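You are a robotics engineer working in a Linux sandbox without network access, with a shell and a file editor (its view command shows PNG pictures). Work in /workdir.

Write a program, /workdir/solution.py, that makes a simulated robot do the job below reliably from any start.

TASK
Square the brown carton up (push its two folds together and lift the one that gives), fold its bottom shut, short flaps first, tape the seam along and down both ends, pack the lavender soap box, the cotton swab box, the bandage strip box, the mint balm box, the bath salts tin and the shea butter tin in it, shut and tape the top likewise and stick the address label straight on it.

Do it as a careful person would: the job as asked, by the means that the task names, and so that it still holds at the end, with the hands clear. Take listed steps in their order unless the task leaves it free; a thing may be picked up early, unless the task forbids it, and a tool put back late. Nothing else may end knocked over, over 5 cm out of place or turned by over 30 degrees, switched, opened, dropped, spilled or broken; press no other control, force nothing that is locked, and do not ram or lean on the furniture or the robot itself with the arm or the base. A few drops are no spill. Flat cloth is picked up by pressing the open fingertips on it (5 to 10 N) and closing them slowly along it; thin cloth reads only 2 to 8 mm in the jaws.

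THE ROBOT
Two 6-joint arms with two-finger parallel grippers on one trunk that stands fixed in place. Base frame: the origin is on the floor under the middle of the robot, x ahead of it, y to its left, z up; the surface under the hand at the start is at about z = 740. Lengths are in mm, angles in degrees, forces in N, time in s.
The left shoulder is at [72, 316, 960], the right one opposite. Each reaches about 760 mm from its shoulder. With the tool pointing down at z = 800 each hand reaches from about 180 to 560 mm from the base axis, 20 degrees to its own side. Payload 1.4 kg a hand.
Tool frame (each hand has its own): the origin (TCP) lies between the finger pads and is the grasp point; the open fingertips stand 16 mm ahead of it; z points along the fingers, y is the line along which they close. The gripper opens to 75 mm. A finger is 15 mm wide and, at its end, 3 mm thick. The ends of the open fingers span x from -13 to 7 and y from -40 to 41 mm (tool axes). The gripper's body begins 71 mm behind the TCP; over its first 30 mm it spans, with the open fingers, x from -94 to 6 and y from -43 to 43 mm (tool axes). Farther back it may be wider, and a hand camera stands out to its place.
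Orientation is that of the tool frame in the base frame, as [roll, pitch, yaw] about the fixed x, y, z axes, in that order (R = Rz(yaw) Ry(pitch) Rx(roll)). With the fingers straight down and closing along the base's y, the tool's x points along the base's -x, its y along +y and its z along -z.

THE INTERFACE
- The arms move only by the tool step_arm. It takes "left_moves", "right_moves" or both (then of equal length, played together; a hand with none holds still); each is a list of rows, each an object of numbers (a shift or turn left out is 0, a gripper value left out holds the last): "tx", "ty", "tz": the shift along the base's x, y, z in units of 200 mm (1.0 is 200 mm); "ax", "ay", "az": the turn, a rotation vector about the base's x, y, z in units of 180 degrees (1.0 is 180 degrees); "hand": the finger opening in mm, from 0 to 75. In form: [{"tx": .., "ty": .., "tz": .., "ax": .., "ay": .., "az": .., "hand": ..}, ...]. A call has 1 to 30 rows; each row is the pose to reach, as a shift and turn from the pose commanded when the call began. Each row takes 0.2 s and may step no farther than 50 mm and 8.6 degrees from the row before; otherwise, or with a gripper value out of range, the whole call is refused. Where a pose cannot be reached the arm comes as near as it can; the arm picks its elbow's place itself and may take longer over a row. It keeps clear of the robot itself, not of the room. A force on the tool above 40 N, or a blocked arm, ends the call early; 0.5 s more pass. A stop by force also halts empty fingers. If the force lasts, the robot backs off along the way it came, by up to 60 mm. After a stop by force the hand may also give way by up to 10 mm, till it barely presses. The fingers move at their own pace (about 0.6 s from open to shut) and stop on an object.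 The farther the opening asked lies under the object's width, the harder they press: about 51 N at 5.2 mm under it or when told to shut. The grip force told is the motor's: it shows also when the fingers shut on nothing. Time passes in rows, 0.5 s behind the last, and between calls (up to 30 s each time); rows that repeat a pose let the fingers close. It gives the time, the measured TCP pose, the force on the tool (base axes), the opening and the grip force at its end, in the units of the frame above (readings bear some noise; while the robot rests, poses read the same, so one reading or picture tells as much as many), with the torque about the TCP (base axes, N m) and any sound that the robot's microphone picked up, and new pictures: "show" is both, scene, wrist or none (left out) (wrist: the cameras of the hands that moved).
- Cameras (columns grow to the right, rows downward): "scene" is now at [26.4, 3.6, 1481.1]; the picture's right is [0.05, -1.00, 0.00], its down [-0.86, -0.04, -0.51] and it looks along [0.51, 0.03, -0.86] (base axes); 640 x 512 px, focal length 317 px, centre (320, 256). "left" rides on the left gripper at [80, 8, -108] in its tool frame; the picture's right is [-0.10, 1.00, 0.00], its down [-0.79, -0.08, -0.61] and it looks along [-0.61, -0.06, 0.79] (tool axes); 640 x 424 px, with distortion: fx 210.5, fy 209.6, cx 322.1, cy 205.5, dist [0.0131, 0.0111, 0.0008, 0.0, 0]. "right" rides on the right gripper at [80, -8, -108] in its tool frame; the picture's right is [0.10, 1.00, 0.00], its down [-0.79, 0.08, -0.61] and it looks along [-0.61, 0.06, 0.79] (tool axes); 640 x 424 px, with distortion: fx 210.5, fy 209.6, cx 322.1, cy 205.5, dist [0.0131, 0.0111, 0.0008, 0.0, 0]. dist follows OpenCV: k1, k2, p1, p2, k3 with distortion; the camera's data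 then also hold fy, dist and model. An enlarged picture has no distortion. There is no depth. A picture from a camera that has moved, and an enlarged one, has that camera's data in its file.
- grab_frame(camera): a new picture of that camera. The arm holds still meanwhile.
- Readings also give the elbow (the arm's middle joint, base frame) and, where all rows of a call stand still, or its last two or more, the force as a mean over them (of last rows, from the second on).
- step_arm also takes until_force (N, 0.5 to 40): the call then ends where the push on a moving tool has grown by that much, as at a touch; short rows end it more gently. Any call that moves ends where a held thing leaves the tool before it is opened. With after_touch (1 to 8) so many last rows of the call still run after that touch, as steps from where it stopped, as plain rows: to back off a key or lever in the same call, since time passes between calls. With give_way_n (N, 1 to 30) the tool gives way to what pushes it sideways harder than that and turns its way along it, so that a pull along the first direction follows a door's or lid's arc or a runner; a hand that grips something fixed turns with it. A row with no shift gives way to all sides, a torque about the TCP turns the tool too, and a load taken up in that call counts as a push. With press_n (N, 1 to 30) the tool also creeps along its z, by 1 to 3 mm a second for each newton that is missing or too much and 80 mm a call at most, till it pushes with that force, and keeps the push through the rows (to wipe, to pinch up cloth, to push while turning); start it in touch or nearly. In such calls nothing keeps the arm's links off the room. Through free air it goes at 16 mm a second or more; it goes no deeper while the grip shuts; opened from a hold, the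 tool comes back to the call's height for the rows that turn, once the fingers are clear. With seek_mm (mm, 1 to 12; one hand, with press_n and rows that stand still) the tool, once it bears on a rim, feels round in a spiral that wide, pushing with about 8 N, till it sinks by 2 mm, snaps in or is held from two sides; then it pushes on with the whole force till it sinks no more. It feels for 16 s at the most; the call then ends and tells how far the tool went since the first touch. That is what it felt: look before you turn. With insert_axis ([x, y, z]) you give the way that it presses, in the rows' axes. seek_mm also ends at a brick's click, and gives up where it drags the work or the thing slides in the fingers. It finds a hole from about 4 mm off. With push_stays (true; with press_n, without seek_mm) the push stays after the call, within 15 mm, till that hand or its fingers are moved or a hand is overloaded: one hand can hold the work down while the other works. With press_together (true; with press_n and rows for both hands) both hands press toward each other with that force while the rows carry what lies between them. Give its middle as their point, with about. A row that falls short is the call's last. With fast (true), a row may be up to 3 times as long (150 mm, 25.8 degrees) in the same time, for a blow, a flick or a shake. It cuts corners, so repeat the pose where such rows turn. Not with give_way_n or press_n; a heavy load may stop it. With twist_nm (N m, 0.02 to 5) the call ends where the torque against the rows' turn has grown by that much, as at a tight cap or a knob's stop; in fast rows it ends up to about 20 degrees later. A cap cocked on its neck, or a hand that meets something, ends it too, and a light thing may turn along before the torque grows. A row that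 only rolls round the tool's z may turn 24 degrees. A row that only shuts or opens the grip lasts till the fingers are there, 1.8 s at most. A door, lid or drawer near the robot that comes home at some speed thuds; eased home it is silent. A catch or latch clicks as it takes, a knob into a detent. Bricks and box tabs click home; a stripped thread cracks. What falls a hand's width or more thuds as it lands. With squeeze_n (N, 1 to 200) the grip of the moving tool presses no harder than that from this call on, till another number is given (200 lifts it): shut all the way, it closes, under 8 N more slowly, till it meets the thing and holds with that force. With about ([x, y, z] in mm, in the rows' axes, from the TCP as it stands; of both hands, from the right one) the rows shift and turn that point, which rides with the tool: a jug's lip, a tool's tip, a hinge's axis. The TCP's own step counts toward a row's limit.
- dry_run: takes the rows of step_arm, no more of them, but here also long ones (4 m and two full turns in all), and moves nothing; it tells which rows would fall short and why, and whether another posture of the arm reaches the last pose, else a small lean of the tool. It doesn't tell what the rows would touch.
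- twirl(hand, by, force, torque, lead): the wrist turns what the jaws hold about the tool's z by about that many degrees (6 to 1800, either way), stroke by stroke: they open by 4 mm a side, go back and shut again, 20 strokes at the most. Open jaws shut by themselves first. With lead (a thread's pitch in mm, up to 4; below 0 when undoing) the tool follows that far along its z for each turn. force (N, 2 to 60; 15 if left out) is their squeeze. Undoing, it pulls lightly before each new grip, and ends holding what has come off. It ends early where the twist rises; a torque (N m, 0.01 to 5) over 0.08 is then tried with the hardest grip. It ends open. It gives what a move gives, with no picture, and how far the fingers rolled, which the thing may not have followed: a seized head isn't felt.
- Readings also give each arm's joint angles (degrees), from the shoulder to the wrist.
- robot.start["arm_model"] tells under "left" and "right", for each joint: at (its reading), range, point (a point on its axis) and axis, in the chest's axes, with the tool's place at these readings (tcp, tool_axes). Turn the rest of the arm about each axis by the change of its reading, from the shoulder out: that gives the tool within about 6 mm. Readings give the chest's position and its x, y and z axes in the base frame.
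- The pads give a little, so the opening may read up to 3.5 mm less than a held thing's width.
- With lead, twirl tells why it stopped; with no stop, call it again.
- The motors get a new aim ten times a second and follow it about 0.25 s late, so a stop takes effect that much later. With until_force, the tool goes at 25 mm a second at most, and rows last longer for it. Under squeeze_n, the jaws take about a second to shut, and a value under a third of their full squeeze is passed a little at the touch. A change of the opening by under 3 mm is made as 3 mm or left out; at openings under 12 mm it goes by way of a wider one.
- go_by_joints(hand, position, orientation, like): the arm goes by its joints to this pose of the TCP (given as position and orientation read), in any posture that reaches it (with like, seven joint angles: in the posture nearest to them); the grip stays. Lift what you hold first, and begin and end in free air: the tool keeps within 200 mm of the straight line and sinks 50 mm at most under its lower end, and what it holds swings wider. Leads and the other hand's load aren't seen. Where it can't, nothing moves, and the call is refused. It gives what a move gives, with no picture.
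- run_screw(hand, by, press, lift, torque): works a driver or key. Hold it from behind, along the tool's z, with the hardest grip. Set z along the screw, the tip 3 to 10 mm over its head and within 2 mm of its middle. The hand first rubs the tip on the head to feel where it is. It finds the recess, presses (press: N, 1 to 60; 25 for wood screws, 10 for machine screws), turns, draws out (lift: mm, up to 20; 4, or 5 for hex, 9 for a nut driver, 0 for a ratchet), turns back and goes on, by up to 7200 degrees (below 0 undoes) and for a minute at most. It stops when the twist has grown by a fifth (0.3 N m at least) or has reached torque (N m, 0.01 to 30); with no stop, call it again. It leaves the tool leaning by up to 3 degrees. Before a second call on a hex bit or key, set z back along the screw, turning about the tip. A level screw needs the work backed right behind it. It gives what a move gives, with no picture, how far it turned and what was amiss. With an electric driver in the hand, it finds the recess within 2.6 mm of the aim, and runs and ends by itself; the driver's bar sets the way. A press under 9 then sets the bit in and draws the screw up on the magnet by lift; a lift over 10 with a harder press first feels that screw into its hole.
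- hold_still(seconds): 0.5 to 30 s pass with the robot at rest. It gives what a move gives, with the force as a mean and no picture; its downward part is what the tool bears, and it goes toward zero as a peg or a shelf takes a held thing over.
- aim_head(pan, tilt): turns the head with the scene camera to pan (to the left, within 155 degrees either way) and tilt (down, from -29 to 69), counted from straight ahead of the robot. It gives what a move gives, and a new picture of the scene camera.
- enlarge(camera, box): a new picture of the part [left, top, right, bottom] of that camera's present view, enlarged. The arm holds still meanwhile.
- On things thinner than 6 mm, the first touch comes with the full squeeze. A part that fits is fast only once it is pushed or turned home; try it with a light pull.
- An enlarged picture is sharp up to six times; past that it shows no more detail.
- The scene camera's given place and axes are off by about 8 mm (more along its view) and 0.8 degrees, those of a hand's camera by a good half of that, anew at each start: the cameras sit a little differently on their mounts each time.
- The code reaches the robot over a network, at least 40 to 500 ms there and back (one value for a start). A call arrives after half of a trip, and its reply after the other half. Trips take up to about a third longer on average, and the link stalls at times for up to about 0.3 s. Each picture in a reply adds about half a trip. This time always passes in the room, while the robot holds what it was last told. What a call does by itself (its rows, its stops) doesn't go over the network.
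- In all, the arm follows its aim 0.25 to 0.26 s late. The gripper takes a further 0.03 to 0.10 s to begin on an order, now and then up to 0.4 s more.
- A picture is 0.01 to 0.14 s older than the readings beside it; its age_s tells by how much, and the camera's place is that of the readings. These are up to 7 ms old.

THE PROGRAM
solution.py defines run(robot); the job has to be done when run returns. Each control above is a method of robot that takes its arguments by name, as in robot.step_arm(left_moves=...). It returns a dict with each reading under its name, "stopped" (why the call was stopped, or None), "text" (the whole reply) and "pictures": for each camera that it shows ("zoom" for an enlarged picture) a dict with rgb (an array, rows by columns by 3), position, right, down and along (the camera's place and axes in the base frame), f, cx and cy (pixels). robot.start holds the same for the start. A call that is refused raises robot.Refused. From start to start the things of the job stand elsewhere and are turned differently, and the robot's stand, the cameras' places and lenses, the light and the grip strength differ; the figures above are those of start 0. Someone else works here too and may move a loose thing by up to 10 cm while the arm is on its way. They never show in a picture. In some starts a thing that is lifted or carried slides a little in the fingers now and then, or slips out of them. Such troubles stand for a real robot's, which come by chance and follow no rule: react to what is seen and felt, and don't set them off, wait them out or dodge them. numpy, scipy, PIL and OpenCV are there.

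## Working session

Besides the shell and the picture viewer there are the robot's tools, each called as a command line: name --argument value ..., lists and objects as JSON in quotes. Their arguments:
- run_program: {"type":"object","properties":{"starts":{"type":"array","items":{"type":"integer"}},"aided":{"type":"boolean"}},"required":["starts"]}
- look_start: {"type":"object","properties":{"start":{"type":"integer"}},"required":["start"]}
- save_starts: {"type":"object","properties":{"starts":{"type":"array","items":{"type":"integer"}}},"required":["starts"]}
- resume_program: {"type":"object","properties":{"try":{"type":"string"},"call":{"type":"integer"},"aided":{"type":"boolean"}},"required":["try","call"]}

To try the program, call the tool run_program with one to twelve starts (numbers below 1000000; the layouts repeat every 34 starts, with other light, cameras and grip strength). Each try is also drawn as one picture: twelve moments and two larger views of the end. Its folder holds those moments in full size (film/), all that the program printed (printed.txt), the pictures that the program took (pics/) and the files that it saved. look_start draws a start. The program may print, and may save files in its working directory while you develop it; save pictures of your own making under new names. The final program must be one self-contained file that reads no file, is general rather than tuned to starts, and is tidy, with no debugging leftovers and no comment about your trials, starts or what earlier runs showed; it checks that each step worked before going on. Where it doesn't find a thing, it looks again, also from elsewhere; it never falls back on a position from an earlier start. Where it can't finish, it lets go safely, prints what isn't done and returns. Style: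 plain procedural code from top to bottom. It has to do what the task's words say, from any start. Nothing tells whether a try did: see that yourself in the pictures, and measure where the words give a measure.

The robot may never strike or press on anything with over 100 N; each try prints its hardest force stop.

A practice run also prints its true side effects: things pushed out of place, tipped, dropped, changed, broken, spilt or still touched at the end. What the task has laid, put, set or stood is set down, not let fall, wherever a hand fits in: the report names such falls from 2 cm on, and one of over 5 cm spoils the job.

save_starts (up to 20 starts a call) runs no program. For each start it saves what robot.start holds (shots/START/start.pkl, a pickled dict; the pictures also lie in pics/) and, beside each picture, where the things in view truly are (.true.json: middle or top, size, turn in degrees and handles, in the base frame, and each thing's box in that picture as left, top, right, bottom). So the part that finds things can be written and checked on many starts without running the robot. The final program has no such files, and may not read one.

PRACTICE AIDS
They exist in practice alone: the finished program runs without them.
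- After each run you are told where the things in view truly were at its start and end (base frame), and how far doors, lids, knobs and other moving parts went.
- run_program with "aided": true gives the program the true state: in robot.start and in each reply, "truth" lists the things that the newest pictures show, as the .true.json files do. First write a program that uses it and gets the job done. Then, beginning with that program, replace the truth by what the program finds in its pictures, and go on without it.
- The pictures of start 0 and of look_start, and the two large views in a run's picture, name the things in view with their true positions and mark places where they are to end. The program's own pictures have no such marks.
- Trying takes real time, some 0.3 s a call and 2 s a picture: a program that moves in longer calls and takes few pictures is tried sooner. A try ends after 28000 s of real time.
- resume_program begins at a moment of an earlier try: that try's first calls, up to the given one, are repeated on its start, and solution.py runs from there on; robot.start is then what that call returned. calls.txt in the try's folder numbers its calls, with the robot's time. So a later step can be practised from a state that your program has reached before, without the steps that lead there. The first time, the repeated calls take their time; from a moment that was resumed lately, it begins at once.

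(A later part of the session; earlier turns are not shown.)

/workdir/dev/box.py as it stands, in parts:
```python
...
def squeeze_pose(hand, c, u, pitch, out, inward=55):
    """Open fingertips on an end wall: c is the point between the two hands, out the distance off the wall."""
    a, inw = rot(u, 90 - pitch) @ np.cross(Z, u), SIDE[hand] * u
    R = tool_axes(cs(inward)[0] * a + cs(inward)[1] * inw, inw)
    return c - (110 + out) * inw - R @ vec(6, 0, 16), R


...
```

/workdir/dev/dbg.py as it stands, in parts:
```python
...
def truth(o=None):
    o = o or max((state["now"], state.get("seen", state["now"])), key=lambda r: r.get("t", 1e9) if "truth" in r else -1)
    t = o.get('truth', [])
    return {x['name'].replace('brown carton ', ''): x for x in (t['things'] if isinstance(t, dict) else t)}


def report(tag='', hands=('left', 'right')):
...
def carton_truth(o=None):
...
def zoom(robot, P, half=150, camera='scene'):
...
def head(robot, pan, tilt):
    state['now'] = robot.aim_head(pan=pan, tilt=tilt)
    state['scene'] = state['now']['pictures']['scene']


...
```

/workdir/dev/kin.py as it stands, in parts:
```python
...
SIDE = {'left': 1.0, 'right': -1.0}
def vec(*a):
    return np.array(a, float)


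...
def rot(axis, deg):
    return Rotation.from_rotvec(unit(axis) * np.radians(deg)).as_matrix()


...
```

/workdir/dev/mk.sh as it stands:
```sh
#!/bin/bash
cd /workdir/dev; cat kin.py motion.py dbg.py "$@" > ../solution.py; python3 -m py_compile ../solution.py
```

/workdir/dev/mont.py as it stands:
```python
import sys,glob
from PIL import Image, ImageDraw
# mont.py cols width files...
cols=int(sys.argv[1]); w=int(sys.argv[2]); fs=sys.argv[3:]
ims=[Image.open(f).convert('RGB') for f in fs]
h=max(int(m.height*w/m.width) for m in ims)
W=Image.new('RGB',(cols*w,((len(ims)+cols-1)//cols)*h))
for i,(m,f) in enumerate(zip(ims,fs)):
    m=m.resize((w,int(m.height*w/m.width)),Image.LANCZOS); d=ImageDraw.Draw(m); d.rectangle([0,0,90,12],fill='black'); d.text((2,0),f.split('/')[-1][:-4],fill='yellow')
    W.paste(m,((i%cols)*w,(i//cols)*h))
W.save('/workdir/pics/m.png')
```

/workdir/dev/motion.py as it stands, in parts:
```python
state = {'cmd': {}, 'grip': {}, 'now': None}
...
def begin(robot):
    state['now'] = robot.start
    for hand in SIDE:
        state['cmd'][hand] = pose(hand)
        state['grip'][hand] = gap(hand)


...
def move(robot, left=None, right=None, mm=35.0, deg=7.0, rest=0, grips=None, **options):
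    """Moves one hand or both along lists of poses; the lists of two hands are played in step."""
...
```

resume_program --try "018_start0" --call 40 --aided true

```text
start 0: the program ran to its end; ended at 89 s after 14 calls; force stops 0; side effects: care carton right is still touched; care carton left is still touched; picture: runs/019_start0/film.png
truly, at the start (base frame, mm): brown carton middle [428.0, 104.0, 742.0], turned -101.0 degrees; lavender soap box middle [505.0, 297.0, 763.0], turned 178.0 degrees; brown carton inside top [387.0, 111.0, 818.0], turned -101.0 degrees; cotton swab box middle [395.0, 300.0, 764.0], turned 178.0 degrees; bandage strip box middle [507.0, 382.0, 762.0], turned 178.0 degrees; mint balm box middle [397.0, 385.0, 766.0], turned 178.0 degrees; bath salts tin middle [510.0, 462.0, 773.0], turned 178.0 degrees; shea butter tin middle [400.0, 465.0, 766.0], turned 178.0 degrees; address label middle [480.0, -398.0, 824.0], turned -90.0 degrees; brown carton back bottom flap middle [316.0, -28.0, 751.0], turned to 0.0 degrees (shut 90.0, open 0.0); brown carton right bottom flap middle [313.0, -63.0, 744.0], turned to -0.0 degrees (shut 90.0, open 0.0); brown carton front bottom flap middle [343.0, 120.0, 742.0], turned to 0.0 degrees (shut 90.0, open 0.0); brown carton back wall middle [401.0, -44.0, 751.0], turned to 178.0 degrees (shut 90.0, open 0.0); brown carton left bottom flap middle [354.0, 153.0, 748.0], turned to 0.0 degrees (shut 90.0, open 0.0); brown carton left wall middle [435.0, 138.0, 748.0], turned to 2.0 degrees (shut 90.0, open 0.0); brown carton back top flap middle [485.0, -60.0, 751.0], turned to 0.0 degrees (shut 90.0, open 0.0)
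truly, at the end (base frame, mm): brown carton middle [430.0, 94.0, 767.0], turned -104.0 degrees; lavender soap box middle [505.0, 297.0, 763.0], turned 178.0 degrees; brown carton inside top [388.0, 101.0, 844.0], turned -104.0 degrees; cotton swab box middle [395.0, 300.0, 764.0], turned 178.0 degrees; bandage strip box middle [507.0, 382.0, 762.0], turned 178.0 degrees; mint balm box middle [397.0, 385.0, 766.0], turned 178.0 degrees; bath salts tin middle [510.0, 462.0, 773.0], turned 178.0 degrees; shea butter tin middle [400.0, 465.0, 766.0], turned 178.0 degrees; address label middle [480.0, -398.0, 824.0], turned -90.0 degrees; brown carton left wall middle [456.0, 201.0, 850.0], turned to 91.1 degrees (shut 90.0, open 0.0); brown carton right wall middle [402.0, -16.0, 839.0], turned to 91.1 degrees (shut 90.0, open 0.0); brown carton left bottom flap middle [376.0, 221.0, 849.0], turned to -0.0 degrees (shut 90.0, open 0.0); brown carton right bottom flap middle [322.0, 4.0, 838.0], turned to -0.0 degrees (shut 90.0, open 0.0); brown carton left top flap middle [535.0, 180.0, 850.0], turned to 1.1 degrees (shut 90.0, open 0.0); brown carton right top flap middle [482.0, -36.0, 840.0], turned to -0.0 degrees (shut 90.0, open 0.0); brown carton back wall middle [428.0, 90.0, 921.0], turned to 88.9 degrees (shut 90.0, open 0.0)
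truly, parts that move: brown carton back bottom flap turns from 90 (shut) to 0 (open) degrees: 0 at the start, 0 to 0 on the way, 0 at the end; brown carton right bottom flap turns from 90 (shut) to 0 (open) degrees: -0 at the start, -0 to -0 on the way, -0 at the end; brown carton front bottom flap turns from 90 (shut) to 0 (open) degrees: 0 at the start, 0 to 0 on the way, 0 at the end; brown carton back wall turns from 90 (shut) to 0 (open) degrees: 178 at the start, 88.1 to 178 on the way, 88.9 at the end; brown carton left bottom flap turns from 90 (shut) to 0 (open) degrees: 0 at the start, 0 to 0 on the way, -0 at the end; brown carton left wall turns from 90 (shut) to 0 (open) degrees: 2 at the start, 2 to 91.9 on the way, 91.1 at the end; brown carton back top flap turns from 90 (shut) to 0 (open) degrees: 0 at the start, -0.7 to 0 on the way, -0.7 at the end; brown carton right wall turns from 90 (shut) to 0 (open) degrees: 88 at the start, 88 to 91.9 on the way, 91.1 at the end
[79.3] sq | l p[457. 222. 857.] e[ 6.  9. -3.] a[ 0. -0.  1.] F[ 6. 11.  0.] g44 | r p[390. -27. 862.] e[ 7. -6.  2.] a[-0.  0. -3.] F[ -6. -13.   5.] g44
[80.4] 46 | l p[457. 222. 859.] e[ 6. 10. -6.] a[ 1. -0.  1.] F[ 6.  9. -2.] g44 | r p[391. -27. 863.] e[ 7. -6. -2.] a[-1.  0. -4.] F[ -4. -11.  -2.] g44
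   T: c[429.0, 95.0, 742.0] y-104.0 t0 sz[220.0, 96.0, 4.0] lw=89 rw=89 lbf=-0 rbf=-0 ltf=1 rtf=-0 bw=91 bbf=0 
[81.9] 52 | l p[457. 221. 864.] e[ 6.  8. -7.] a[ 1. -1.  1.] F[ 4.  9. -2.] g44 | r p[390. -28. 864.] e[ 7. -7. -7.] a[-1.  1. -4.] F[-2. -9. -5.] g44
   T: c[429.0, 94.0, 745.0] y-104.0 t1 sz[220.0, 96.0, 4.0] lw=90 rw=90 lbf=-0 rbf=-0 ltf=1 rtf=-0 bw=90 bbf=0 
[83.3] 58 | l p[457. 221. 871.] e[ 6.  8. -6.] a[ 1. -1.  1.] F[ 3. 10. -2.] g44 | r p[391. -28. 869.] e[ 7. -8. -8.] a[-2.  2. -4.] F[-2. -8. -5.] g44
   T: c[429.0, 94.0, 751.0] y-104.0 t2 sz[220.0, 96.0, 4.0] lw=91 rw=91 lbf=-0 rbf=-0 ltf=1 rtf=-0 bw=89 bbf=0 
[85.0] 66 | l p[456. 221. 879.] e[ 5.  8. -6.] a[ 1. -0.  1.] F[ 4.  7. -2.] g44 | r p[388. -28. 873.] e[  5.  -8. -11.] a[-2.  2. -4.] F[-1. -9. -4.] g44
   T: c[428.0, 93.0, 757.0] y-104.0 t3 sz[220.0, 96.0, 4.0] lw=92 rw=92 lbf=-0 rbf=-0 ltf=1 rtf=-0 bw=88 
[86.7] 76 | l p[456. 221. 889.] e[ 5.  8. -5.] a[ 1. -1.  1.] F[ 5.  9. -2.] g44 | r p[390. -29. 884.] e[  7.  -8. -11.] a[-2.  2. -4.] F[ -3. -10.  -3.] g44
   T: c[430.0, 94.0, 767.0] y-104.0 t3 sz[220.0, 96.0, 4.0] lw=91 rw=91 lbf=-0 rbf=-0 ltf=1 rtf=-0 bw=89 
[88.1] 76 | l p[456. 221. 889.] e[ 5.  8. -5.] a[ 1. -1.  1.] F[ 5.  9. -2.] g44 | r p[390. -29. 884.] e[  7.  -8. -11.] a[-2.  2. -4.] F[-3. -9. -3.] g44
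   T: c[430.0, 94.0, 767.0] y-104.0 t3 sz[220.0, 96.0, 4.0] lw=91 rw=91 lbf=-0 rbf=-0 ltf=1 rtf=-0 bw=89
```

```bash
cd /workdir; tail -2 runs/019_start0/calls.txt; cat > dev/e7.py <<'E'
def run(robot):
    begin(robot)
    c = vec(421, 95, 817); u = rot(Z, -106) @ X
    def both(out, turn, up):
        P = c + rot(u, -turn) @ (42 * Z) + up * Z
        return {h: squeeze_pose(h, P, u, 112 + turn, out) for h in SIDE}
    move(robot, **both(-5, 0, 60), mm=6, rest=1); report('sq')
    head(robot, 0, 58)
    for t in (8, 16, 24, 34, 45, 60, 75, 90):
        move(robot, **both(-5, t, min(85, 60 + t)), mm=10, deg=4, rest=1); report(f'{t}')
        zoom(robot, c + 80 * Z, 220); T = truth()
        print('   ', {k: (v['centre'], v.get('now', v.get('tilt'))) for k, v in T.items() if k in ('brown carton', 'left wall', 'right wall')})
E
dev/mk.sh box.py e7.py
```

```text
53 88.1 s step_arm
54 88.3 s enlarge
```

resume_program --try "019_start0" --call 54 --aided true

```text
start 0: the program ran to its end; ended at 107 s after 18 calls; force stops 0; side effects: care carton left is still touched; picture: runs/020_start0/film.png
truly, at the start (base frame, mm): brown carton middle [428.0, 104.0, 742.0], turned -101.0 degrees; lavender soap box middle [505.0, 297.0, 763.0], turned 178.0 degrees; brown carton inside top [387.0, 111.0, 818.0], turned -101.0 degrees; cotton swab box middle [395.0, 300.0, 764.0], turned 178.0 degrees; bandage strip box middle [507.0, 382.0, 762.0], turned 178.0 degrees; mint balm box middle [397.0, 385.0, 766.0], turned 178.0 degrees; bath salts tin middle [510.0, 462.0, 773.0], turned 178.0 degrees; shea butter tin middle [400.0, 465.0, 766.0], turned 178.0 degrees; address label middle [480.0, -398.0, 824.0], turned -90.0 degrees; brown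 carton back bottom flap middle [316.0, -28.0, 751.0], turned to 0.0 degrees (shut 90.0, open 0.0); brown carton right bottom flap middle [313.0, -63.0, 744.0], turned to -0.0 degrees (shut 90.0, open 0.0); brown carton front bottom flap middle [343.0, 120.0, 742.0], turned to 0.0 degrees (shut 90.0, open 0.0); brown carton back wall middle [401.0, -44.0, 751.0], turned to 178.0 degrees (shut 90.0, open 0.0); brown carton left bottom flap middle [354.0, 153.0, 748.0], turned to 0.0 degrees (shut 90.0, open 0.0); brown carton left wall middle [435.0, 138.0, 748.0], turned to 2.0 degrees (shut 90.0, open 0.0); brown carton back top flap middle [485.0, -60.0, 751.0], turned to 0.0 degrees (shut 90.0, open 0.0)
truly, at the end (base frame, mm): brown carton middle [429.0, 111.0, 742.0], turned -110.0 degrees; lavender soap box middle [505.0, 297.0, 763.0], turned 178.0 degrees; cotton swab box middle [395.0, 300.0, 764.0], turned 178.0 degrees; bandage strip box middle [507.0, 382.0, 762.0], turned 178.0 degrees; mint balm box middle [397.0, 385.0, 766.0], turned 178.0 degrees; bath salts tin middle [510.0, 462.0, 773.0], turned 178.0 degrees; shea butter tin middle [400.0, 465.0, 766.0], turned 178.0 degrees; address label middle [480.0, -398.0, 824.0], turned -90.0 degrees; brown carton left wall middle [462.0, 202.0, 818.0], turned to 78.2 degrees (shut 90.0, open 0.0); brown carton left top flap middle [539.0, 173.0, 817.0], turned to 1.0 degrees (shut 90.0, open 0.0); brown carton back wall middle [418.0, 82.0, 892.0], turned to 101.8 degrees (shut 90.0, open 0.0); brown carton right wall middle [385.0, -8.0, 817.0], turned to 78.2 degrees (shut 90.0, open 0.0); brown carton right top flap middle [462.0, -37.0, 817.0], turned to -0.0 degrees (shut 90.0, open 0.0); brown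 carton back top flap middle [499.0, 53.0, 893.0], turned to -0.4 degrees (shut 90.0, open 0.0); brown carton left bottom flap middle [384.0, 230.0, 817.0], turned to 1.0 degrees (shut 90.0, open 0.0); brown carton right bottom flap middle [308.0, 20.0, 817.0], turned to -0.0 degrees (shut 90.0, open 0.0)
truly, parts that move: brown carton back bottom flap turns from 90 (shut) to 0 (open) degrees: 0 at the start, 0 to 0.1 on the way, 0.1 at the end; brown carton right bottom flap turns from 90 (shut) to 0 (open) degrees: -0 at the start, -0 to -0 on the way, -0 at the end; brown carton front bottom flap turns from 90 (shut) to 0 (open) degrees: 0 at the start, 0 to 0 on the way, 0 at the end; brown carton back wall turns from 90 (shut) to 0 (open) degrees: 178 at the start, 88.1 to 178 on the way, 101.8 at the end; brown carton left bottom flap turns from 90 (shut) to 0 (open) degrees: 0 at the start, 0 to 1 on the way, 1 at the end; brown carton left wall turns from 90 (shut) to 0 (open) degrees: 2 at the start, 2 to 91.9 on the way, 78.2 at the end; brown carton back top flap turns from 90 (shut) to 0 (open) degrees: 0 at the start, -0.7 to 0 on the way, -0.4 at the end; brown carton right wall turns from 90 (shut) to 0 (open) degrees: 88 at the start, 73.6 to 91.9 on the way, 78.2 at the end
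[90.8] sq | l p[456. 218. 917.] e[ 5.  5. -3.] a[ 1. -0.  1.] F[ 3. 14.  0.] g44 | r p[391. -28. 914.] e[ 8. -8. -6.] a[-2.  1. -3.] F[ -6. -16.  -4.] g44
[93.4] 8 | l p[453. 208. 933.] e[-3. -3.  4.] a[-2.  0. -1.] F[-1.  0.  3.] g44 | r p[385. -15. 933.] e[-5.  7.  4.] a[ 1. -1.  2.] F[-0. -3. -2.] g44
    {'brown carton': ([423.0, 97.0, 776.0], 18), 'right wall': ([390.0, -1.0, 886.0], 73.6), 'left wall': ([458.0, 201.0, 818.0], 73.6)}
[95.3] 16 | l p[457. 204. 941.] e[-6. -5.  5.] a[-2.  1. -1.] F[-3. -3.  0.] g44 | r p[388. -15. 948.] e[-7. 10. 12.] a[ 3. -3.  3.] F[ 0.  1. -3.] g44
    {'brown carton': ([429.0, 111.0, 742.0], 0), 'left wall': ([462.0, 202.0, 818.0], 78.2), 'right wall': ([385.0, -8.0, 817.0], 78.2)}
[97.2] 24 | l p[462. 202. 947.] e[-6. -6.  5.] a[-2.  1. -0.] F[-4. -1.  0.] g44 | r p[394. -16. 954.] e[-7. 10. 12.] a[ 3. -2.  2.] F[-1.  1. -2.] g44
    {'brown carton': ([429.0, 111.0, 742.0], 0), 'left wall': ([462.0, 202.0, 818.0], 78.2), 'right wall': ([385.0, -8.0, 817.0], 78.2)}
[99.0] 34 | l p[469. 200. 946.] e[-6. -6.  5.] a[-3.  1.  0.] F[-4. -1.  0.] g44 | r p[401. -17. 953.] e[-6. 10. 13.] a[ 3. -2.  2.] F[-2.  0.  1.] g44
    {'brown carton': ([429.0, 111.0, 742.0], 0), 'left wall': ([462.0, 202.0, 818.0], 78.2), 'right wall': ([385.0, -8.0, 817.0], 78.2)}
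[100.9] 45 | l p[476. 198. 941.] e[-5. -6.  6.] a[-2.  1.  0.] F[-4. -2.  1.] g44 | r p[408. -19. 949.] e[-6. 11. 13.] a[ 3. -2.  2.] F[-2. -1.  1.] g44
    {'brown carton': ([429.0, 111.0, 742.0], 0), 'left wall': ([462.0, 202.0, 818.0], 78.2), 'right wall': ([385.0, -8.0, 817.0], 78.2)}
[102.8] 60 | l p[484. 197. 933.] e[-5. -5.  6.] a[-2.  0.  1.] F[-5. -2.  0.] g44 | r p[415. -21. 941.] e[-7. 10. 13.] a[ 4. -2.  1.] F[-2. -0.  0.] g44
    {'brown carton': ([429.0, 111.0, 742.0], 0), 'left wall': ([462.0, 202.0, 818.0], 78.2), 'right wall': ([385.0, -8.0, 817.0], 78.2)}
[104.6] 75 | l p[489. 195. 924.] e[-5. -6.  7.] a[-2.  1.  1.] F[-5. -1.  0.] g44 | r p[422. -23. 929.] e[-5. 10. 12.] a[ 4. -2.  0.] F[-4. -0.  1.] g44
    {'brown carton': ([429.0, 111.0, 742.0], 0), 'left wall': ([462.0, 202.0, 818.0], 78.2), 'right wall': ([385.0, -8.0, 817.0], 78.2)}
[106.5] 90 | l p[491. 194. 911.] e[-5. -6.  5.] a[-2.  1.  1.] F[-5. -1.  0.] g44 | r p[423. -25. 918.] e[-6.  9. 12.] a[ 4. -2.  0.] F[3. 0. 1.] g44
    {'brown carton': ([429.0, 111.0, 742.0], 0), 'left wall': ([462.0, 202.0, 818.0], 78.2), 'right wall': ([385.0, -8.0, 817.0], 78.2)}
```

```bash
cd /workdir
cat > dev/e7.py <<'E'
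def run(robot):
    begin(robot)
    head(robot, 0, 58)
    c = vec(421, 95, 817); u = rot(Z, -106) @ X
    def both(out, turn, up):
        P = c + rot(u, -turn) @ (42 * Z) + up * Z
        return {h: squeeze_pose(h, P, u, 112 + turn, out) for h in SIDE}
    move(robot, **both(5, 0, 0), mm=6, rest=1); report('near')
    opt = dict(press_n=3, press_together=True)
    move(robot, **both(5, 0, 0), rest=8, **opt); report('sq'); print(state['now']['text'])
    for t, h in ((0, 30), (10, 60), (25, 80), (45, 85), (70, 85), (90, 70)):
        move(robot, **both(5, t, h), mm=8, deg=3, rest=1, **opt); report(f'{t}')
        zoom(robot, c + 80 * Z, 220); T = truth()
        print('   ', {k: (v['centre'], v.get('now', v.get('tilt'))) for k, v in T.items() if k in ('brown carton', 'left wall', 'right wall')})
E
dev/mk.sh box.py e7.py
```

```text
(no output)
```

resume_program --try "018_start0" --call 40 --aided true

```text
start 0: the program ran to its end; ended at 94 s after 15 calls; force stops 0; side effects: care carton left is still touched; care carton back is still touched; picture: runs/021_start0/film.png
truly, at the start (base frame, mm): brown carton middle [428.0, 104.0, 742.0], turned -101.0 degrees; lavender soap box middle [505.0, 297.0, 763.0], turned 178.0 degrees; brown carton inside top [387.0, 111.0, 818.0], turned -101.0 degrees; cotton swab box middle [395.0, 300.0, 764.0], turned 178.0 degrees; bandage strip box middle [507.0, 382.0, 762.0], turned 178.0 degrees; mint balm box middle [397.0, 385.0, 766.0], turned 178.0 degrees; bath salts tin middle [510.0, 462.0, 773.0], turned 178.0 degrees; shea butter tin middle [400.0, 465.0, 766.0], turned 178.0 degrees; address label middle [480.0, -398.0, 824.0], turned -90.0 degrees; brown carton back bottom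 flap middle [316.0, -28.0, 751.0], turned to 0.0 degrees (shut 90.0, open 0.0); brown carton right bottom flap middle [313.0, -63.0, 744.0], turned to -0.0 degrees (shut 90.0, open 0.0); brown carton front bottom flap middle [343.0, 120.0, 742.0], turned to 0.0 degrees (shut 90.0, open 0.0); brown carton back wall middle [401.0, -44.0, 751.0], turned to 178.0 degrees (shut 90.0, open 0.0); brown carton left bottom flap middle [354.0, 153.0, 748.0], turned to 0.0 degrees (shut 90.0, open 0.0); brown carton left wall middle [435.0, 138.0, 748.0], turned to 2.0 degrees (shut 90.0, open 0.0); brown carton back top flap middle [485.0, -60.0, 751.0], turned to 0.0 degrees (shut 90.0, open 0.0)
truly, at the end (base frame, mm): lavender soap box middle [505.0, 297.0, 763.0], turned 178.0 degrees; cotton swab box middle [395.0, 300.0, 764.0], turned 178.0 degrees; bandage strip box middle [507.0, 382.0, 762.0], turned 178.0 degrees; mint balm box middle [397.0, 385.0, 766.0], turned 178.0 degrees; bath salts tin middle [510.0, 462.0, 773.0], turned 178.0 degrees; shea butter tin middle [400.0, 465.0, 766.0], turned 178.0 degrees; address label middle [480.0, -398.0, 824.0], turned -90.0 degrees; brown carton left wall middle [454.0, 201.0, 817.0], turned to 75.7 degrees (shut 90.0, open 0.0); brown carton left top flap middle [532.0, 174.0, 817.0], turned to 1.0 degrees (shut 90.0, open 0.0); brown carton back wall middle [412.0, 78.0, 891.0], turned to 104.3 degrees (shut 90.0, open 0.0); brown carton back top flap middle [494.0, 50.0, 891.0], turned to -0.6 degrees (shut 90.0, open 0.0); brown carton right wall middle [383.0, -11.0, 816.0], turned to 75.7 degrees (shut 90.0, open 0.0); brown carton right top flap middle [461.0, -37.0, 816.0], turned to -0.0 degrees (shut 90.0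, open 0.0); brown carton left bottom flap middle [376.0, 227.0, 817.0], turned to 1.1 degrees (shut 90.0, open 0.0); brown carton back bottom flap middle [331.0, 106.0, 891.0], turned to 0.1 degrees (shut 90.0, open 0.0); brown carton right bottom flap middle [304.0, 16.0, 816.0], turned to -0.0 degrees (shut 90.0, open 0.0)
truly, parts that move: brown carton back bottom flap turns from 90 (shut) to 0 (open) degrees: 0 at the start, 0 to 0.1 on the way, 0.1 at the end; brown carton right bottom flap turns from 90 (shut) to 0 (open) degrees: -0 at the start, -0 to -0 on the way, -0 at the end; brown carton front bottom flap turns from 90 (shut) to 0 (open) degrees: 0 at the start, 0 to 0 on the way, 0 at the end; brown carton back wall turns from 90 (shut) to 0 (open) degrees: 178 at the start, 89.3 to 178 on the way, 104.3 at the end; brown carton left bottom flap turns from 90 (shut) to 0 (open) degrees: 0 at the start, 0 to 1.1 on the way, 1.1 at the end; brown carton left wall turns from 90 (shut) to 0 (open) degrees: 2 at the start, 2 to 90.7 on the way, 75.7 at the end; brown carton back top flap turns from 90 (shut) to 0 (open) degrees: 0 at the start, -0.7 to 0 on the way, -0.6 at the end; brown carton right wall turns from 90 (shut) to 0 (open) degrees: 88 at the start, 74.7 to 90.7 on the way, 75.7 at the end
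_ft_torque: [0.08, -0.07, -0.05]
right_finger_gap: 43.7
right_gripper_force: 0.0
right_joint angles: [30.9, 37.4, 0.0, 153.7, -84.8, 81.4, 105.3]
right_elbow: [215.0, -207.0, 1170.2]
left joints allow a turn about the tool's z of: [160.0, -80.0]
right joints allow a turn about the tool's z of: [10.0, -220.0]
chest position: [-0.0, -0.1, 959.9]
chest axes: [[1.0, 0.0, 0.0], [0.0, 1.0, 0.0], [0.0, 0.0, 1.0]]
head pan, tilt: [0.0, 58.0]
stops so far: 1, the hardest at 40 N
[83.2] 0 | l p[455. 223. 887.] e[ 1.  0. -4.] a[-0. -1.  0.] F[ 4.  5. -2.] g44 | r p[384. -28. 886.] e[ 3.  3. -4.] a[-1.  1. -2.] F[-1. -4.  1.] g44
    {'brown carton': ([427.0, 94.0, 768.0], 2), 'left wall': ([454.0, 201.0, 848.0], 90.4), 'right wall': ([395.0, -14.0, 842.0], 90.4)}
[85.2] 10 | l p[460. 218. 918.] e[-1. -3. -3.] a[-0. -0.  0.] F[ 0.  1. -3.] g44 | r p[391. -27. 919.] e[ 3.  6. -2.] a[-1. -0. -1.] F[-1. -1. -4.] g44
    {'brown carton': ([425.0, 95.0, 769.0], 14), 'right wall': ([398.0, -11.0, 873.0], 74.7), 'left wall': ([453.0, 199.0, 819.0], 74.7)}
[87.5] 25 | l p[468. 206. 938.] e[ -4. -12.   0.] a[-1. -0.  0.] F[ 1.  1. -0.] g44 | r p[402. -20. 939.] e[ 3. 15.  1.] a[-0. -1. -1.] F[-0.  0. -2.] g44
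    {'brown carton': ([424.0, 113.0, 742.0], 0), 'left wall': ([456.0, 208.0, 818.0], 80.8), 'right wall': ([385.0, -4.0, 817.0], 80.8)}
[90.1] 45 | l p[478. 191. 936.] e[ -7. -22.  -0.] a[-1. -0.  0.] F[-1. -0.  0.] g44 | r p[419. -13. 938.] e[ 7. 26.  2.] a[-0. -1. -0.] F[-2. -1.  1.] g44
    {'brown carton': ([424.0, 113.0, 742.0], 0), 'left wall': ([456.0, 208.0, 818.0], 80.8), 'right wall': ([385.0, -4.0, 817.0], 80.8)}
[91.7] 70 | l p[481. 186. 929.] e[0. 0. 0.] a[0. 0. 0.] F[-4. -1.  1.] g44 | r p[424. -12. 933.] e[0. 0. 0.] a[0. 0. 0.] F[-2. -2. -0.] g44 STOP right hand out of reach, approached as far as the arm can: row 3 (row 3: joint 6 at its end (1 is at the shoulder); short by 2.0 mm and 2.0 degrees)
    {'brown carton': ([424.0, 113.0, 742.0], 0), 'left wall': ([456.0, 208.0, 818.0], 80.8), 'right wall': ([385.0, -4.0, 817.0], 80.8)}
[94.0] 90 | l p[490. 191. 908.] e[0. 0. 0.] a[0. 0. 0.] F[-6. -1.  1.] g44 | r p[428. -22. 912.] e[0. 0. 0.] a[0. 0. 0.] F[-4. -1.  3.] g44 STOP right hand out of reach, approached as far as the arm can: row 6 (row 6: joint 6 at its end (1 is at the shoulder); short by 2.0 mm and 2.0 degrees)
    {'brown carton': ([424.0, 113.0, 742.0], 0), 'left wall': ([454.0, 201.0, 817.0], 75.7), 'right wall': ([383.0, -11.0, 816.0], 75.7)}
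```

```bash
cd /workdir; head -30 runs/021_start0/printed.txt | cut -c1-300; python3 dev/mont.py 3 620 $(ls runs/021_start0/pics/*zoom.png | head -3) $(ls runs/020_start0/pics/*zoom.png | head -3)
```

```text
[78.9] near | l p[454. 224. 858.] e[ 0.  2. -3.] a[-0.  0.  0.] F[ 4.  2. -1.] g44 | r p[381. -29. 864.] e[0. 2. 3.] a[-0. -0. -0.] F[-1. -2.  2.] g44
[81.4] sq | l p[454. 224. 858.] e[ 1.  1. -3.] a[-0. -0.  0.] F[ 3.  4. -2.] g44 | r p[384. -28. 864.] e[3. 2. 3.] a[-0. -1. -1.] F[-3. -5.  2.] g44
t: 81.4
left_position: [454.4, 223.6, 857.9]
left_orientation: [-102.9, -17.8, -158.7]
left_wrist_force: [3.2, 4.2, -1.6]
left_mean force: [1.87, 3.95, -1.57]
left_ft_torque: [-0.13, 0.03, 0.02]
left_finger_gap: 43.7
left_gripper_force: 0.0
left_joint angles: [-13.7, 46.4, 0.0, 106.6, 10.9, 12.8, 34.7]
left_elbow: [265.0, 350.0, 1142.0]
right_position: [384.2, -28.0, 863.5]
right_orientation: [106.9, -17.1, 124.7]
right_wrist_force: [-2.7, -5.0, 2.3]
right_mean force: [-1.83, -4.08, 2.51]
right_ft_torque: [0.08, -0.07, -0.05]
right_finger_gap: 43.7
right_gripper_force: 0.0
right_joint angles: [30.9, 37.4, 0.0, 153.7, -84.8, 81.4, 105.3]
right_elbow: [215.0, -207.0, 1170.2]
left joints allow a turn about the tool's z of: [160.0, -80.0]
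right joints allow a turn about the tool's z of: [10.0, -220.0]
chest position: [-0.0, -0.1, 959.9]
chest axes: [[1.0, 0.0, 0.0], [0.0, 1.0, 0.0], [0.0, 0.0, 1.0]]
head pan, tilt: [0.0, 58.0]
stops so far: 1, the hardest at 40 N
[83.2] 0 | l p[455. 223. 887.] e[ 1.  0. -4.] a[-0. -1.  0.] F[ 4.  5. -2.] g44 | r p[384. -28. 886.] e[ 3.  3. -4.] a[-1.  1. -2.] F[-1. -4.  1.] g44
    {'brown carton': ([427.0, 94.0, 768.0], 2), 'left wall': ([454.0, 201.0, 848.0], 90.4), 'right wall': ([395.0, -14.0, 842.0], 90.4)}
[85.2] 10 | l p[460. 218. 918.] e[-1. -3. -3.] a[-0. -0.  0.] F[ 0.  1. -3.] g44 | r p[391. -27. 919.] e[ 3.  6. -2.] a[-1. -0. -1.] F[-1. -1. -4.] g44
```

View /workdir/pics/m.png

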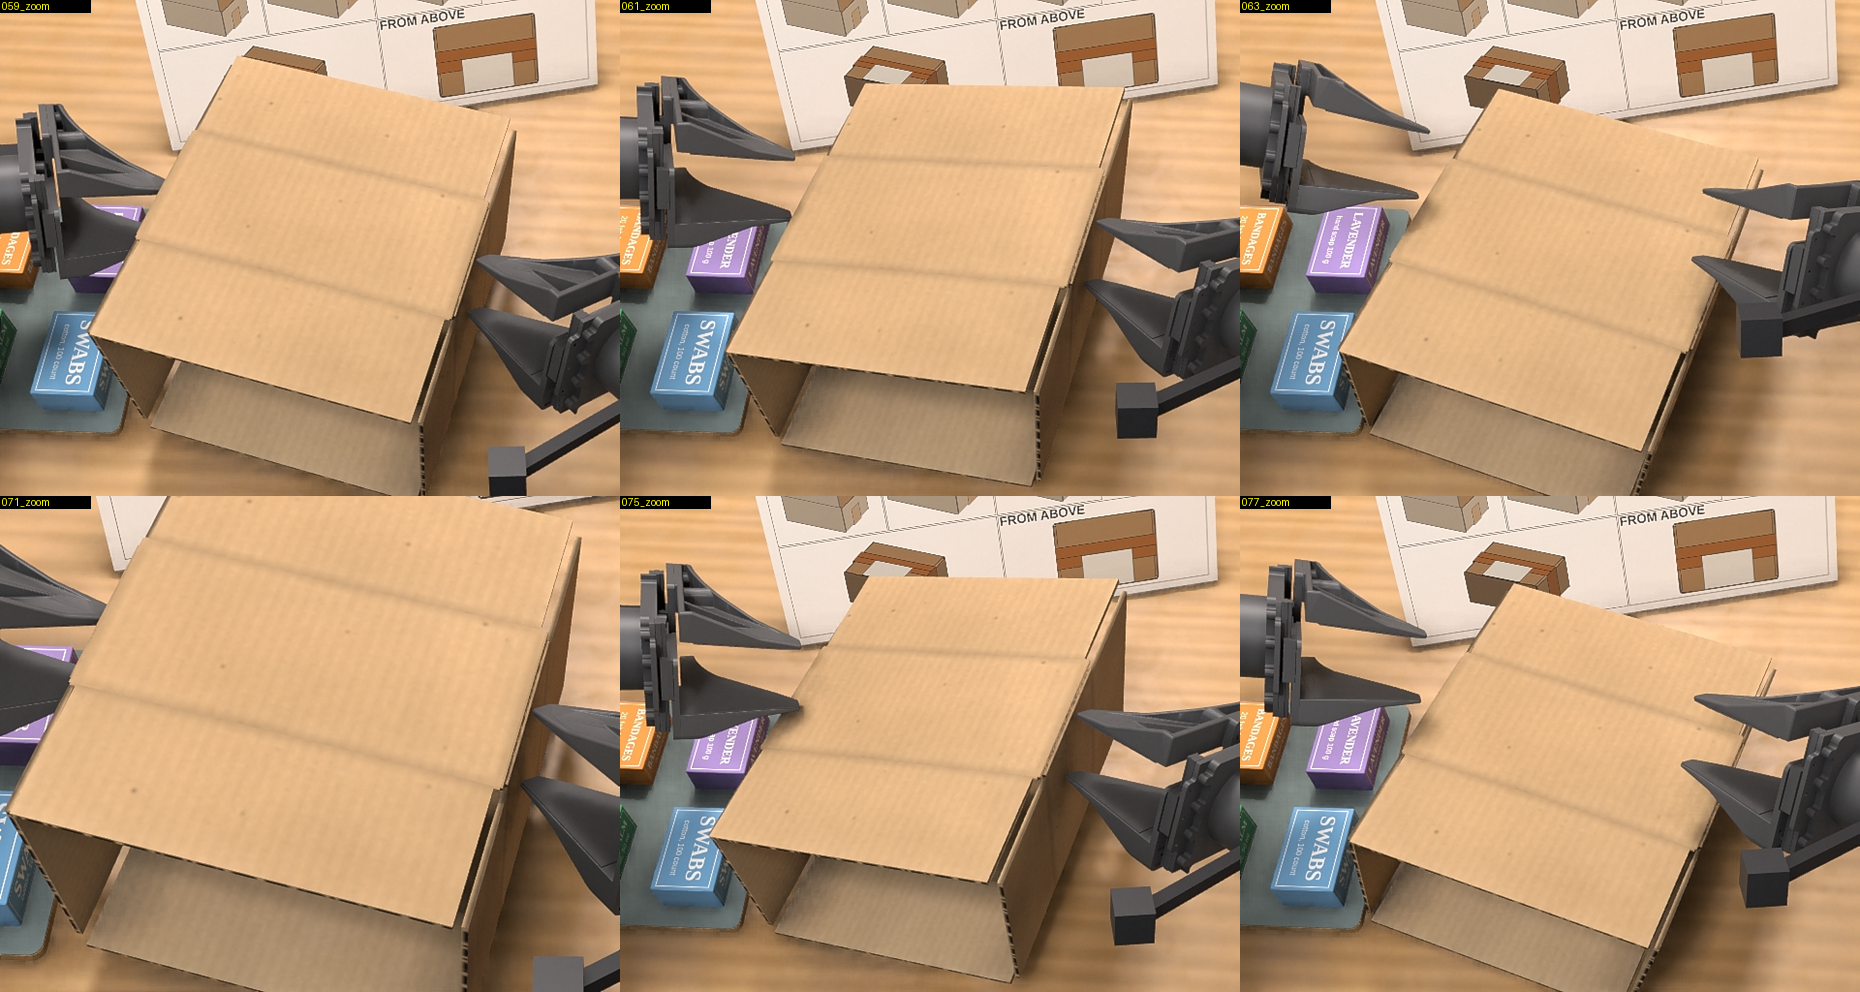

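```bash
cd /workdir; cat > dev/e7.py <<'E'
def run(robot):
    begin(robot)
    head(robot, 0, 58)
    c = vec(421, 95, 817); u = rot(Z, -106) @ X
    def both(out, up, fw=0):
        P = c + (42 + up) * Z + fw * np.cross(Z, u)
        return {h: squeeze_pose(h, P, u, 112, out) for h in SIDE}
    for out in (12, -4):
        move(robot, **both(out, 12), mm=6, rest=1); report(f'out {out}')
        for up in (6, 0, -6, -12, -18):
            move(robot, **both(out, up), mm=3, rest=2); report(f'{up}')
        zoom(robot, c + 80 * Z, 220); carton_truth()
        move(robot, **both(14, 0), mm=6)
        move(robot, **both(14, 12), mm=6)
E
dev/mk.sh box.py e7.py
```

```text
(no output)
```

resume_program --try "018_start0" --call 40 --aided true

```text
start 0: the program ran to its end; ended at 102 s after 19 calls; force stops 0; side effects: none; picture: runs/022_start0/film.png
truly, at the start (base frame, mm): brown carton middle [428.0, 104.0, 742.0], turned -101.0 degrees; lavender soap box middle [505.0, 297.0, 763.0], turned 178.0 degrees; brown carton inside top [387.0, 111.0, 818.0], turned -101.0 degrees; cotton swab box middle [395.0, 300.0, 764.0], turned 178.0 degrees; bandage strip box middle [507.0, 382.0, 762.0], turned 178.0 degrees; mint balm box middle [397.0, 385.0, 766.0], turned 178.0 degrees; bath salts tin middle [510.0, 462.0, 773.0], turned 178.0 degrees; shea butter tin middle [400.0, 465.0, 766.0], turned 178.0 degrees; address label middle [480.0, -398.0, 824.0], turned -90.0 degrees; brown carton back bottom flap middle [316.0, -28.0, 751.0], turned to 0.0 degrees (shut 90.0, open 0.0); brown carton right bottom flap middle [313.0, -63.0, 744.0], turned to -0.0 degrees (shut 90.0, open 0.0); brown carton front bottom flap middle [343.0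, 120.0, 742.0], turned to 0.0 degrees (shut 90.0, open 0.0); brown carton back wall middle [401.0, -44.0, 751.0], turned to 178.0 degrees (shut 90.0, open 0.0); brown carton left bottom flap middle [354.0, 153.0, 748.0], turned to 0.0 degrees (shut 90.0, open 0.0); brown carton left wall middle [435.0, 138.0, 748.0], turned to 2.0 degrees (shut 90.0, open 0.0); brown carton back top flap middle [485.0, -60.0, 751.0], turned to 0.0 degrees (shut 90.0, open 0.0)
truly, at the end (base frame, mm): brown carton middle [425.0, 95.0, 742.0], turned -106.0 degrees; lavender soap box middle [505.0, 297.0, 763.0], turned 178.0 degrees; cotton swab box middle [395.0, 300.0, 764.0], turned 178.0 degrees; bandage strip box middle [507.0, 382.0, 762.0], turned 178.0 degrees; mint balm box middle [397.0, 385.0, 766.0], turned 178.0 degrees; bath salts tin middle [510.0, 462.0, 773.0], turned 178.0 degrees; shea butter tin middle [400.0, 465.0, 766.0], turned 178.0 degrees; address label middle [480.0, -398.0, 824.0], turned -90.0 degrees; brown carton left wall middle [455.0, 200.0, 819.0], turned to 88.0 degrees (shut 90.0, open 0.0); brown carton right wall middle [393.0, -15.0, 819.0], turned to 88.0 degrees (shut 90.0, open 0.0); brown carton left bottom flap middle [375.0, 223.0, 819.0], turned to -0.0 degrees (shut 90.0, open 0.0); brown carton right bottom flap middle [314.0, 8.0, 818.0], turned to -0.0 degrees (shut 90.0, open 0.0); brown carton left top flap middle [534.0, 177.0, 819.0], turned to 1.1 degrees (shut 90.0, open 0.0); brown carton right top flap middle [472.0, -38.0, 818.0], turned to -0.0 degrees (shut 90.0, open 0.0); brown carton back wall middle [423.0, 90.0, 895.0], turned to 92.0 degrees (shut 90.0, open 0.0); brown carton back bottom flap middle [340.0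, 114.0, 895.0], turned to 0.0 degrees (shut 90.0, open 0.0)
truly, parts that move: brown carton back bottom flap turns from 90 (shut) to 0 (open) degrees: 0 at the start, 0 to 0 on the way, 0 at the end; brown carton right bottom flap turns from 90 (shut) to 0 (open) degrees: -0 at the start, -0 to -0 on the way, -0 at the end; brown carton front bottom flap turns from 90 (shut) to 0 (open) degrees: 0 at the start, 0 to 0 on the way, 0 at the end; brown carton back wall turns from 90 (shut) to 0 (open) degrees: 178 at the start, 92 to 178 on the way, 92 at the end; brown carton left bottom flap turns from 90 (shut) to 0 (open) degrees: 0 at the start, 0 to 0 on the way, -0 at the end; brown carton left wall turns from 90 (shut) to 0 (open) degrees: 2 at the start, 2 to 88.1 on the way, 88 at the end; brown carton back top flap turns from 90 (shut) to 0 (open) degrees: 0 at the start, -0.7 to 0 on the way, -0.7 at the end; brown carton right wall turns from 90 (shut) to 0 (open) degrees: 88 at the start, 87.5 to 88.1 on the way, 88 at the end
[78.9] out 12 | l p[455. 231. 869.] e[-0.  2. -4.] a[-0.  1.  0.] F[ 3.  1. -1.] g44 | r p[378. -35. 874.] e[-1.  2.  1.] a[-0. -0. -0.] F[ 0.  0. -2.] g44
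[80.4] 6 | l p[456. 231. 865.] e[ 0.  2. -1.] a[0. 0. 0.] F[ 0. -0.  2.] g44 | r p[378. -34. 868.] e[-1.  3.  1.] a[-0. -0. -0.] F[-0. -1. -3.] g44
[81.9] 0 | l p[455. 230. 860.] e[-0.  1. -1.] a[-0.  1.  0.] F[-1. -0.  2.] g44 | r p[379. -34. 863.] e[0. 3. 2.] a[-0. -0. -0.] F[-1. -1.  2.] g44
[83.5] -6 | l p[456. 231. 853.] e[ 0.  1. -2.] a[-0.  0. -0.] F[-1. -1.  2.] g44 | r p[378. -34. 855.] e[-1.  3.  1.] a[-0. -0. -0.] F[-0. -1.  2.] g44
[85.0] -12 | l p[455. 231. 847.] e[-0.  2. -2.] a[-0.  0. -0.] F[-2. -2.  0.] g44 | r p[378. -35. 847.] e[-1.  2. -1.] a[-0.  0. -0.] F[-0. -0.  2.] g44
[86.5] -18 | l p[454. 231. 842.] e[-1.  2. -1.] a[-0.  1. -0.] F[-0.  0.  1.] g44 | r p[379. -35. 844.] e[0. 2. 2.] a[ 0. -0. -0.] F[ 0.  0. -0.] g44
   T: c[421.0, 95.0, 742.0] y-106.0 t0 sz[220.0, 96.0, 4.0] lw=88 rw=88 rbf=-0 lbf=-0 ltf=1 rtf=-0 bw=92 bbf=0 
[91.2] out -4 | l p[456. 223. 869.] e[ 5.  9. -3.] a[ 0. -1.  1.] F[ 5. 10. -1.] g44 | r p[388. -25. 875.] e[ 5. -3.  2.] a[-0. -1. -2.] F[ -7. -14.   5.] g43
[92.8] 6 | l p[457. 224. 868.] e[ 6. 10.  1.] a[-0. -1.  1.] F[3. 9. 6.] g44 | r p[390. -26. 872.] e[ 6. -4.  5.] a[ 1. -0. -2.] F[ -6. -11.  12.] g43
[94.3] 0 | l p[456. 223. 867.] e[6. 9. 6.] a[-1. -1.  1.] F[ 2. 12.  8.] g43 | r p[390. -26. 870.] e[ 7. -4.  9.] a[ 1. -1. -3.] F[ -5. -11.   9.] g43
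[95.8] -6 | l p[457. 223. 865.] e[ 6.  9. 10.] a[-2. -2.  0.] F[ 0. 12. 10.] g43 | r p[391. -26. 862.] e[ 8. -4.  7.] a[ 1. -0. -3.] F[ -4. -11.  11.] g44
[97.4] -12 | l p[457. 223. 862.] e[ 6.  9. 14.] a[-3. -2. -0.] F[ 1. 12. 10.] g43 | r p[392. -28. 851.] e[ 8. -6.  2.] a[ 1.  1. -4.] F[-3. -9. 11.] g44
[98.9] -18 | l p[457. 223. 861.] e[ 6.  9. 19.] a[-4. -2. -0.] F[ 3. 13. 11.] g43 | r p[392. -27. 850.] e[ 8. -5.  7.] a[ 2. -0. -4.] F[ -3. -10.  11.] g44
   T: c[430.0, 98.0, 742.0] y-105.0 t0 sz[220.0, 96.0, 4.0] lw=88 rw=88 rbf=-0 lbf=-0 ltf=1 rtf=-0 bw=92 bbf=0
```

```bash
cd /workdir; cat > dev/e7.py <<'E'
def run(robot):
    begin(robot)
    head(robot, 0, 58)
    c = vec(421, 95, 817); u = rot(Z, -106) @ X
    def both(out, turn, up):
        P = c + rot(u, -turn) @ (42 * Z) + up * Z
        return {h: squeeze_pose(h, P, u, 112 + turn, out) for h in SIDE}
    move(robot, **both(-3, 0, 0), mm=6, rest=1); report('sq')
    for t, h in ((0, 30), (0, 40), (0, 50), (0, 60), (0, 70), (0, 85), (3, 85), (6, 85), (10, 85), (16, 85), (25, 85)):
        move(robot, **both(-3, t, h), mm=5, deg=2, rest=1); report(f'{t} {h}')
        zoom(robot, c + 80 * Z, 220); T = truth()
        print('   ', [(v['centre'], v.get('now', v.get('tilt'))) for k in ('left wall', 'right wall') for v in [T.get(k)] if v])
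E
dev/mk.sh box.py e7.py
```

```text
(no output)
```

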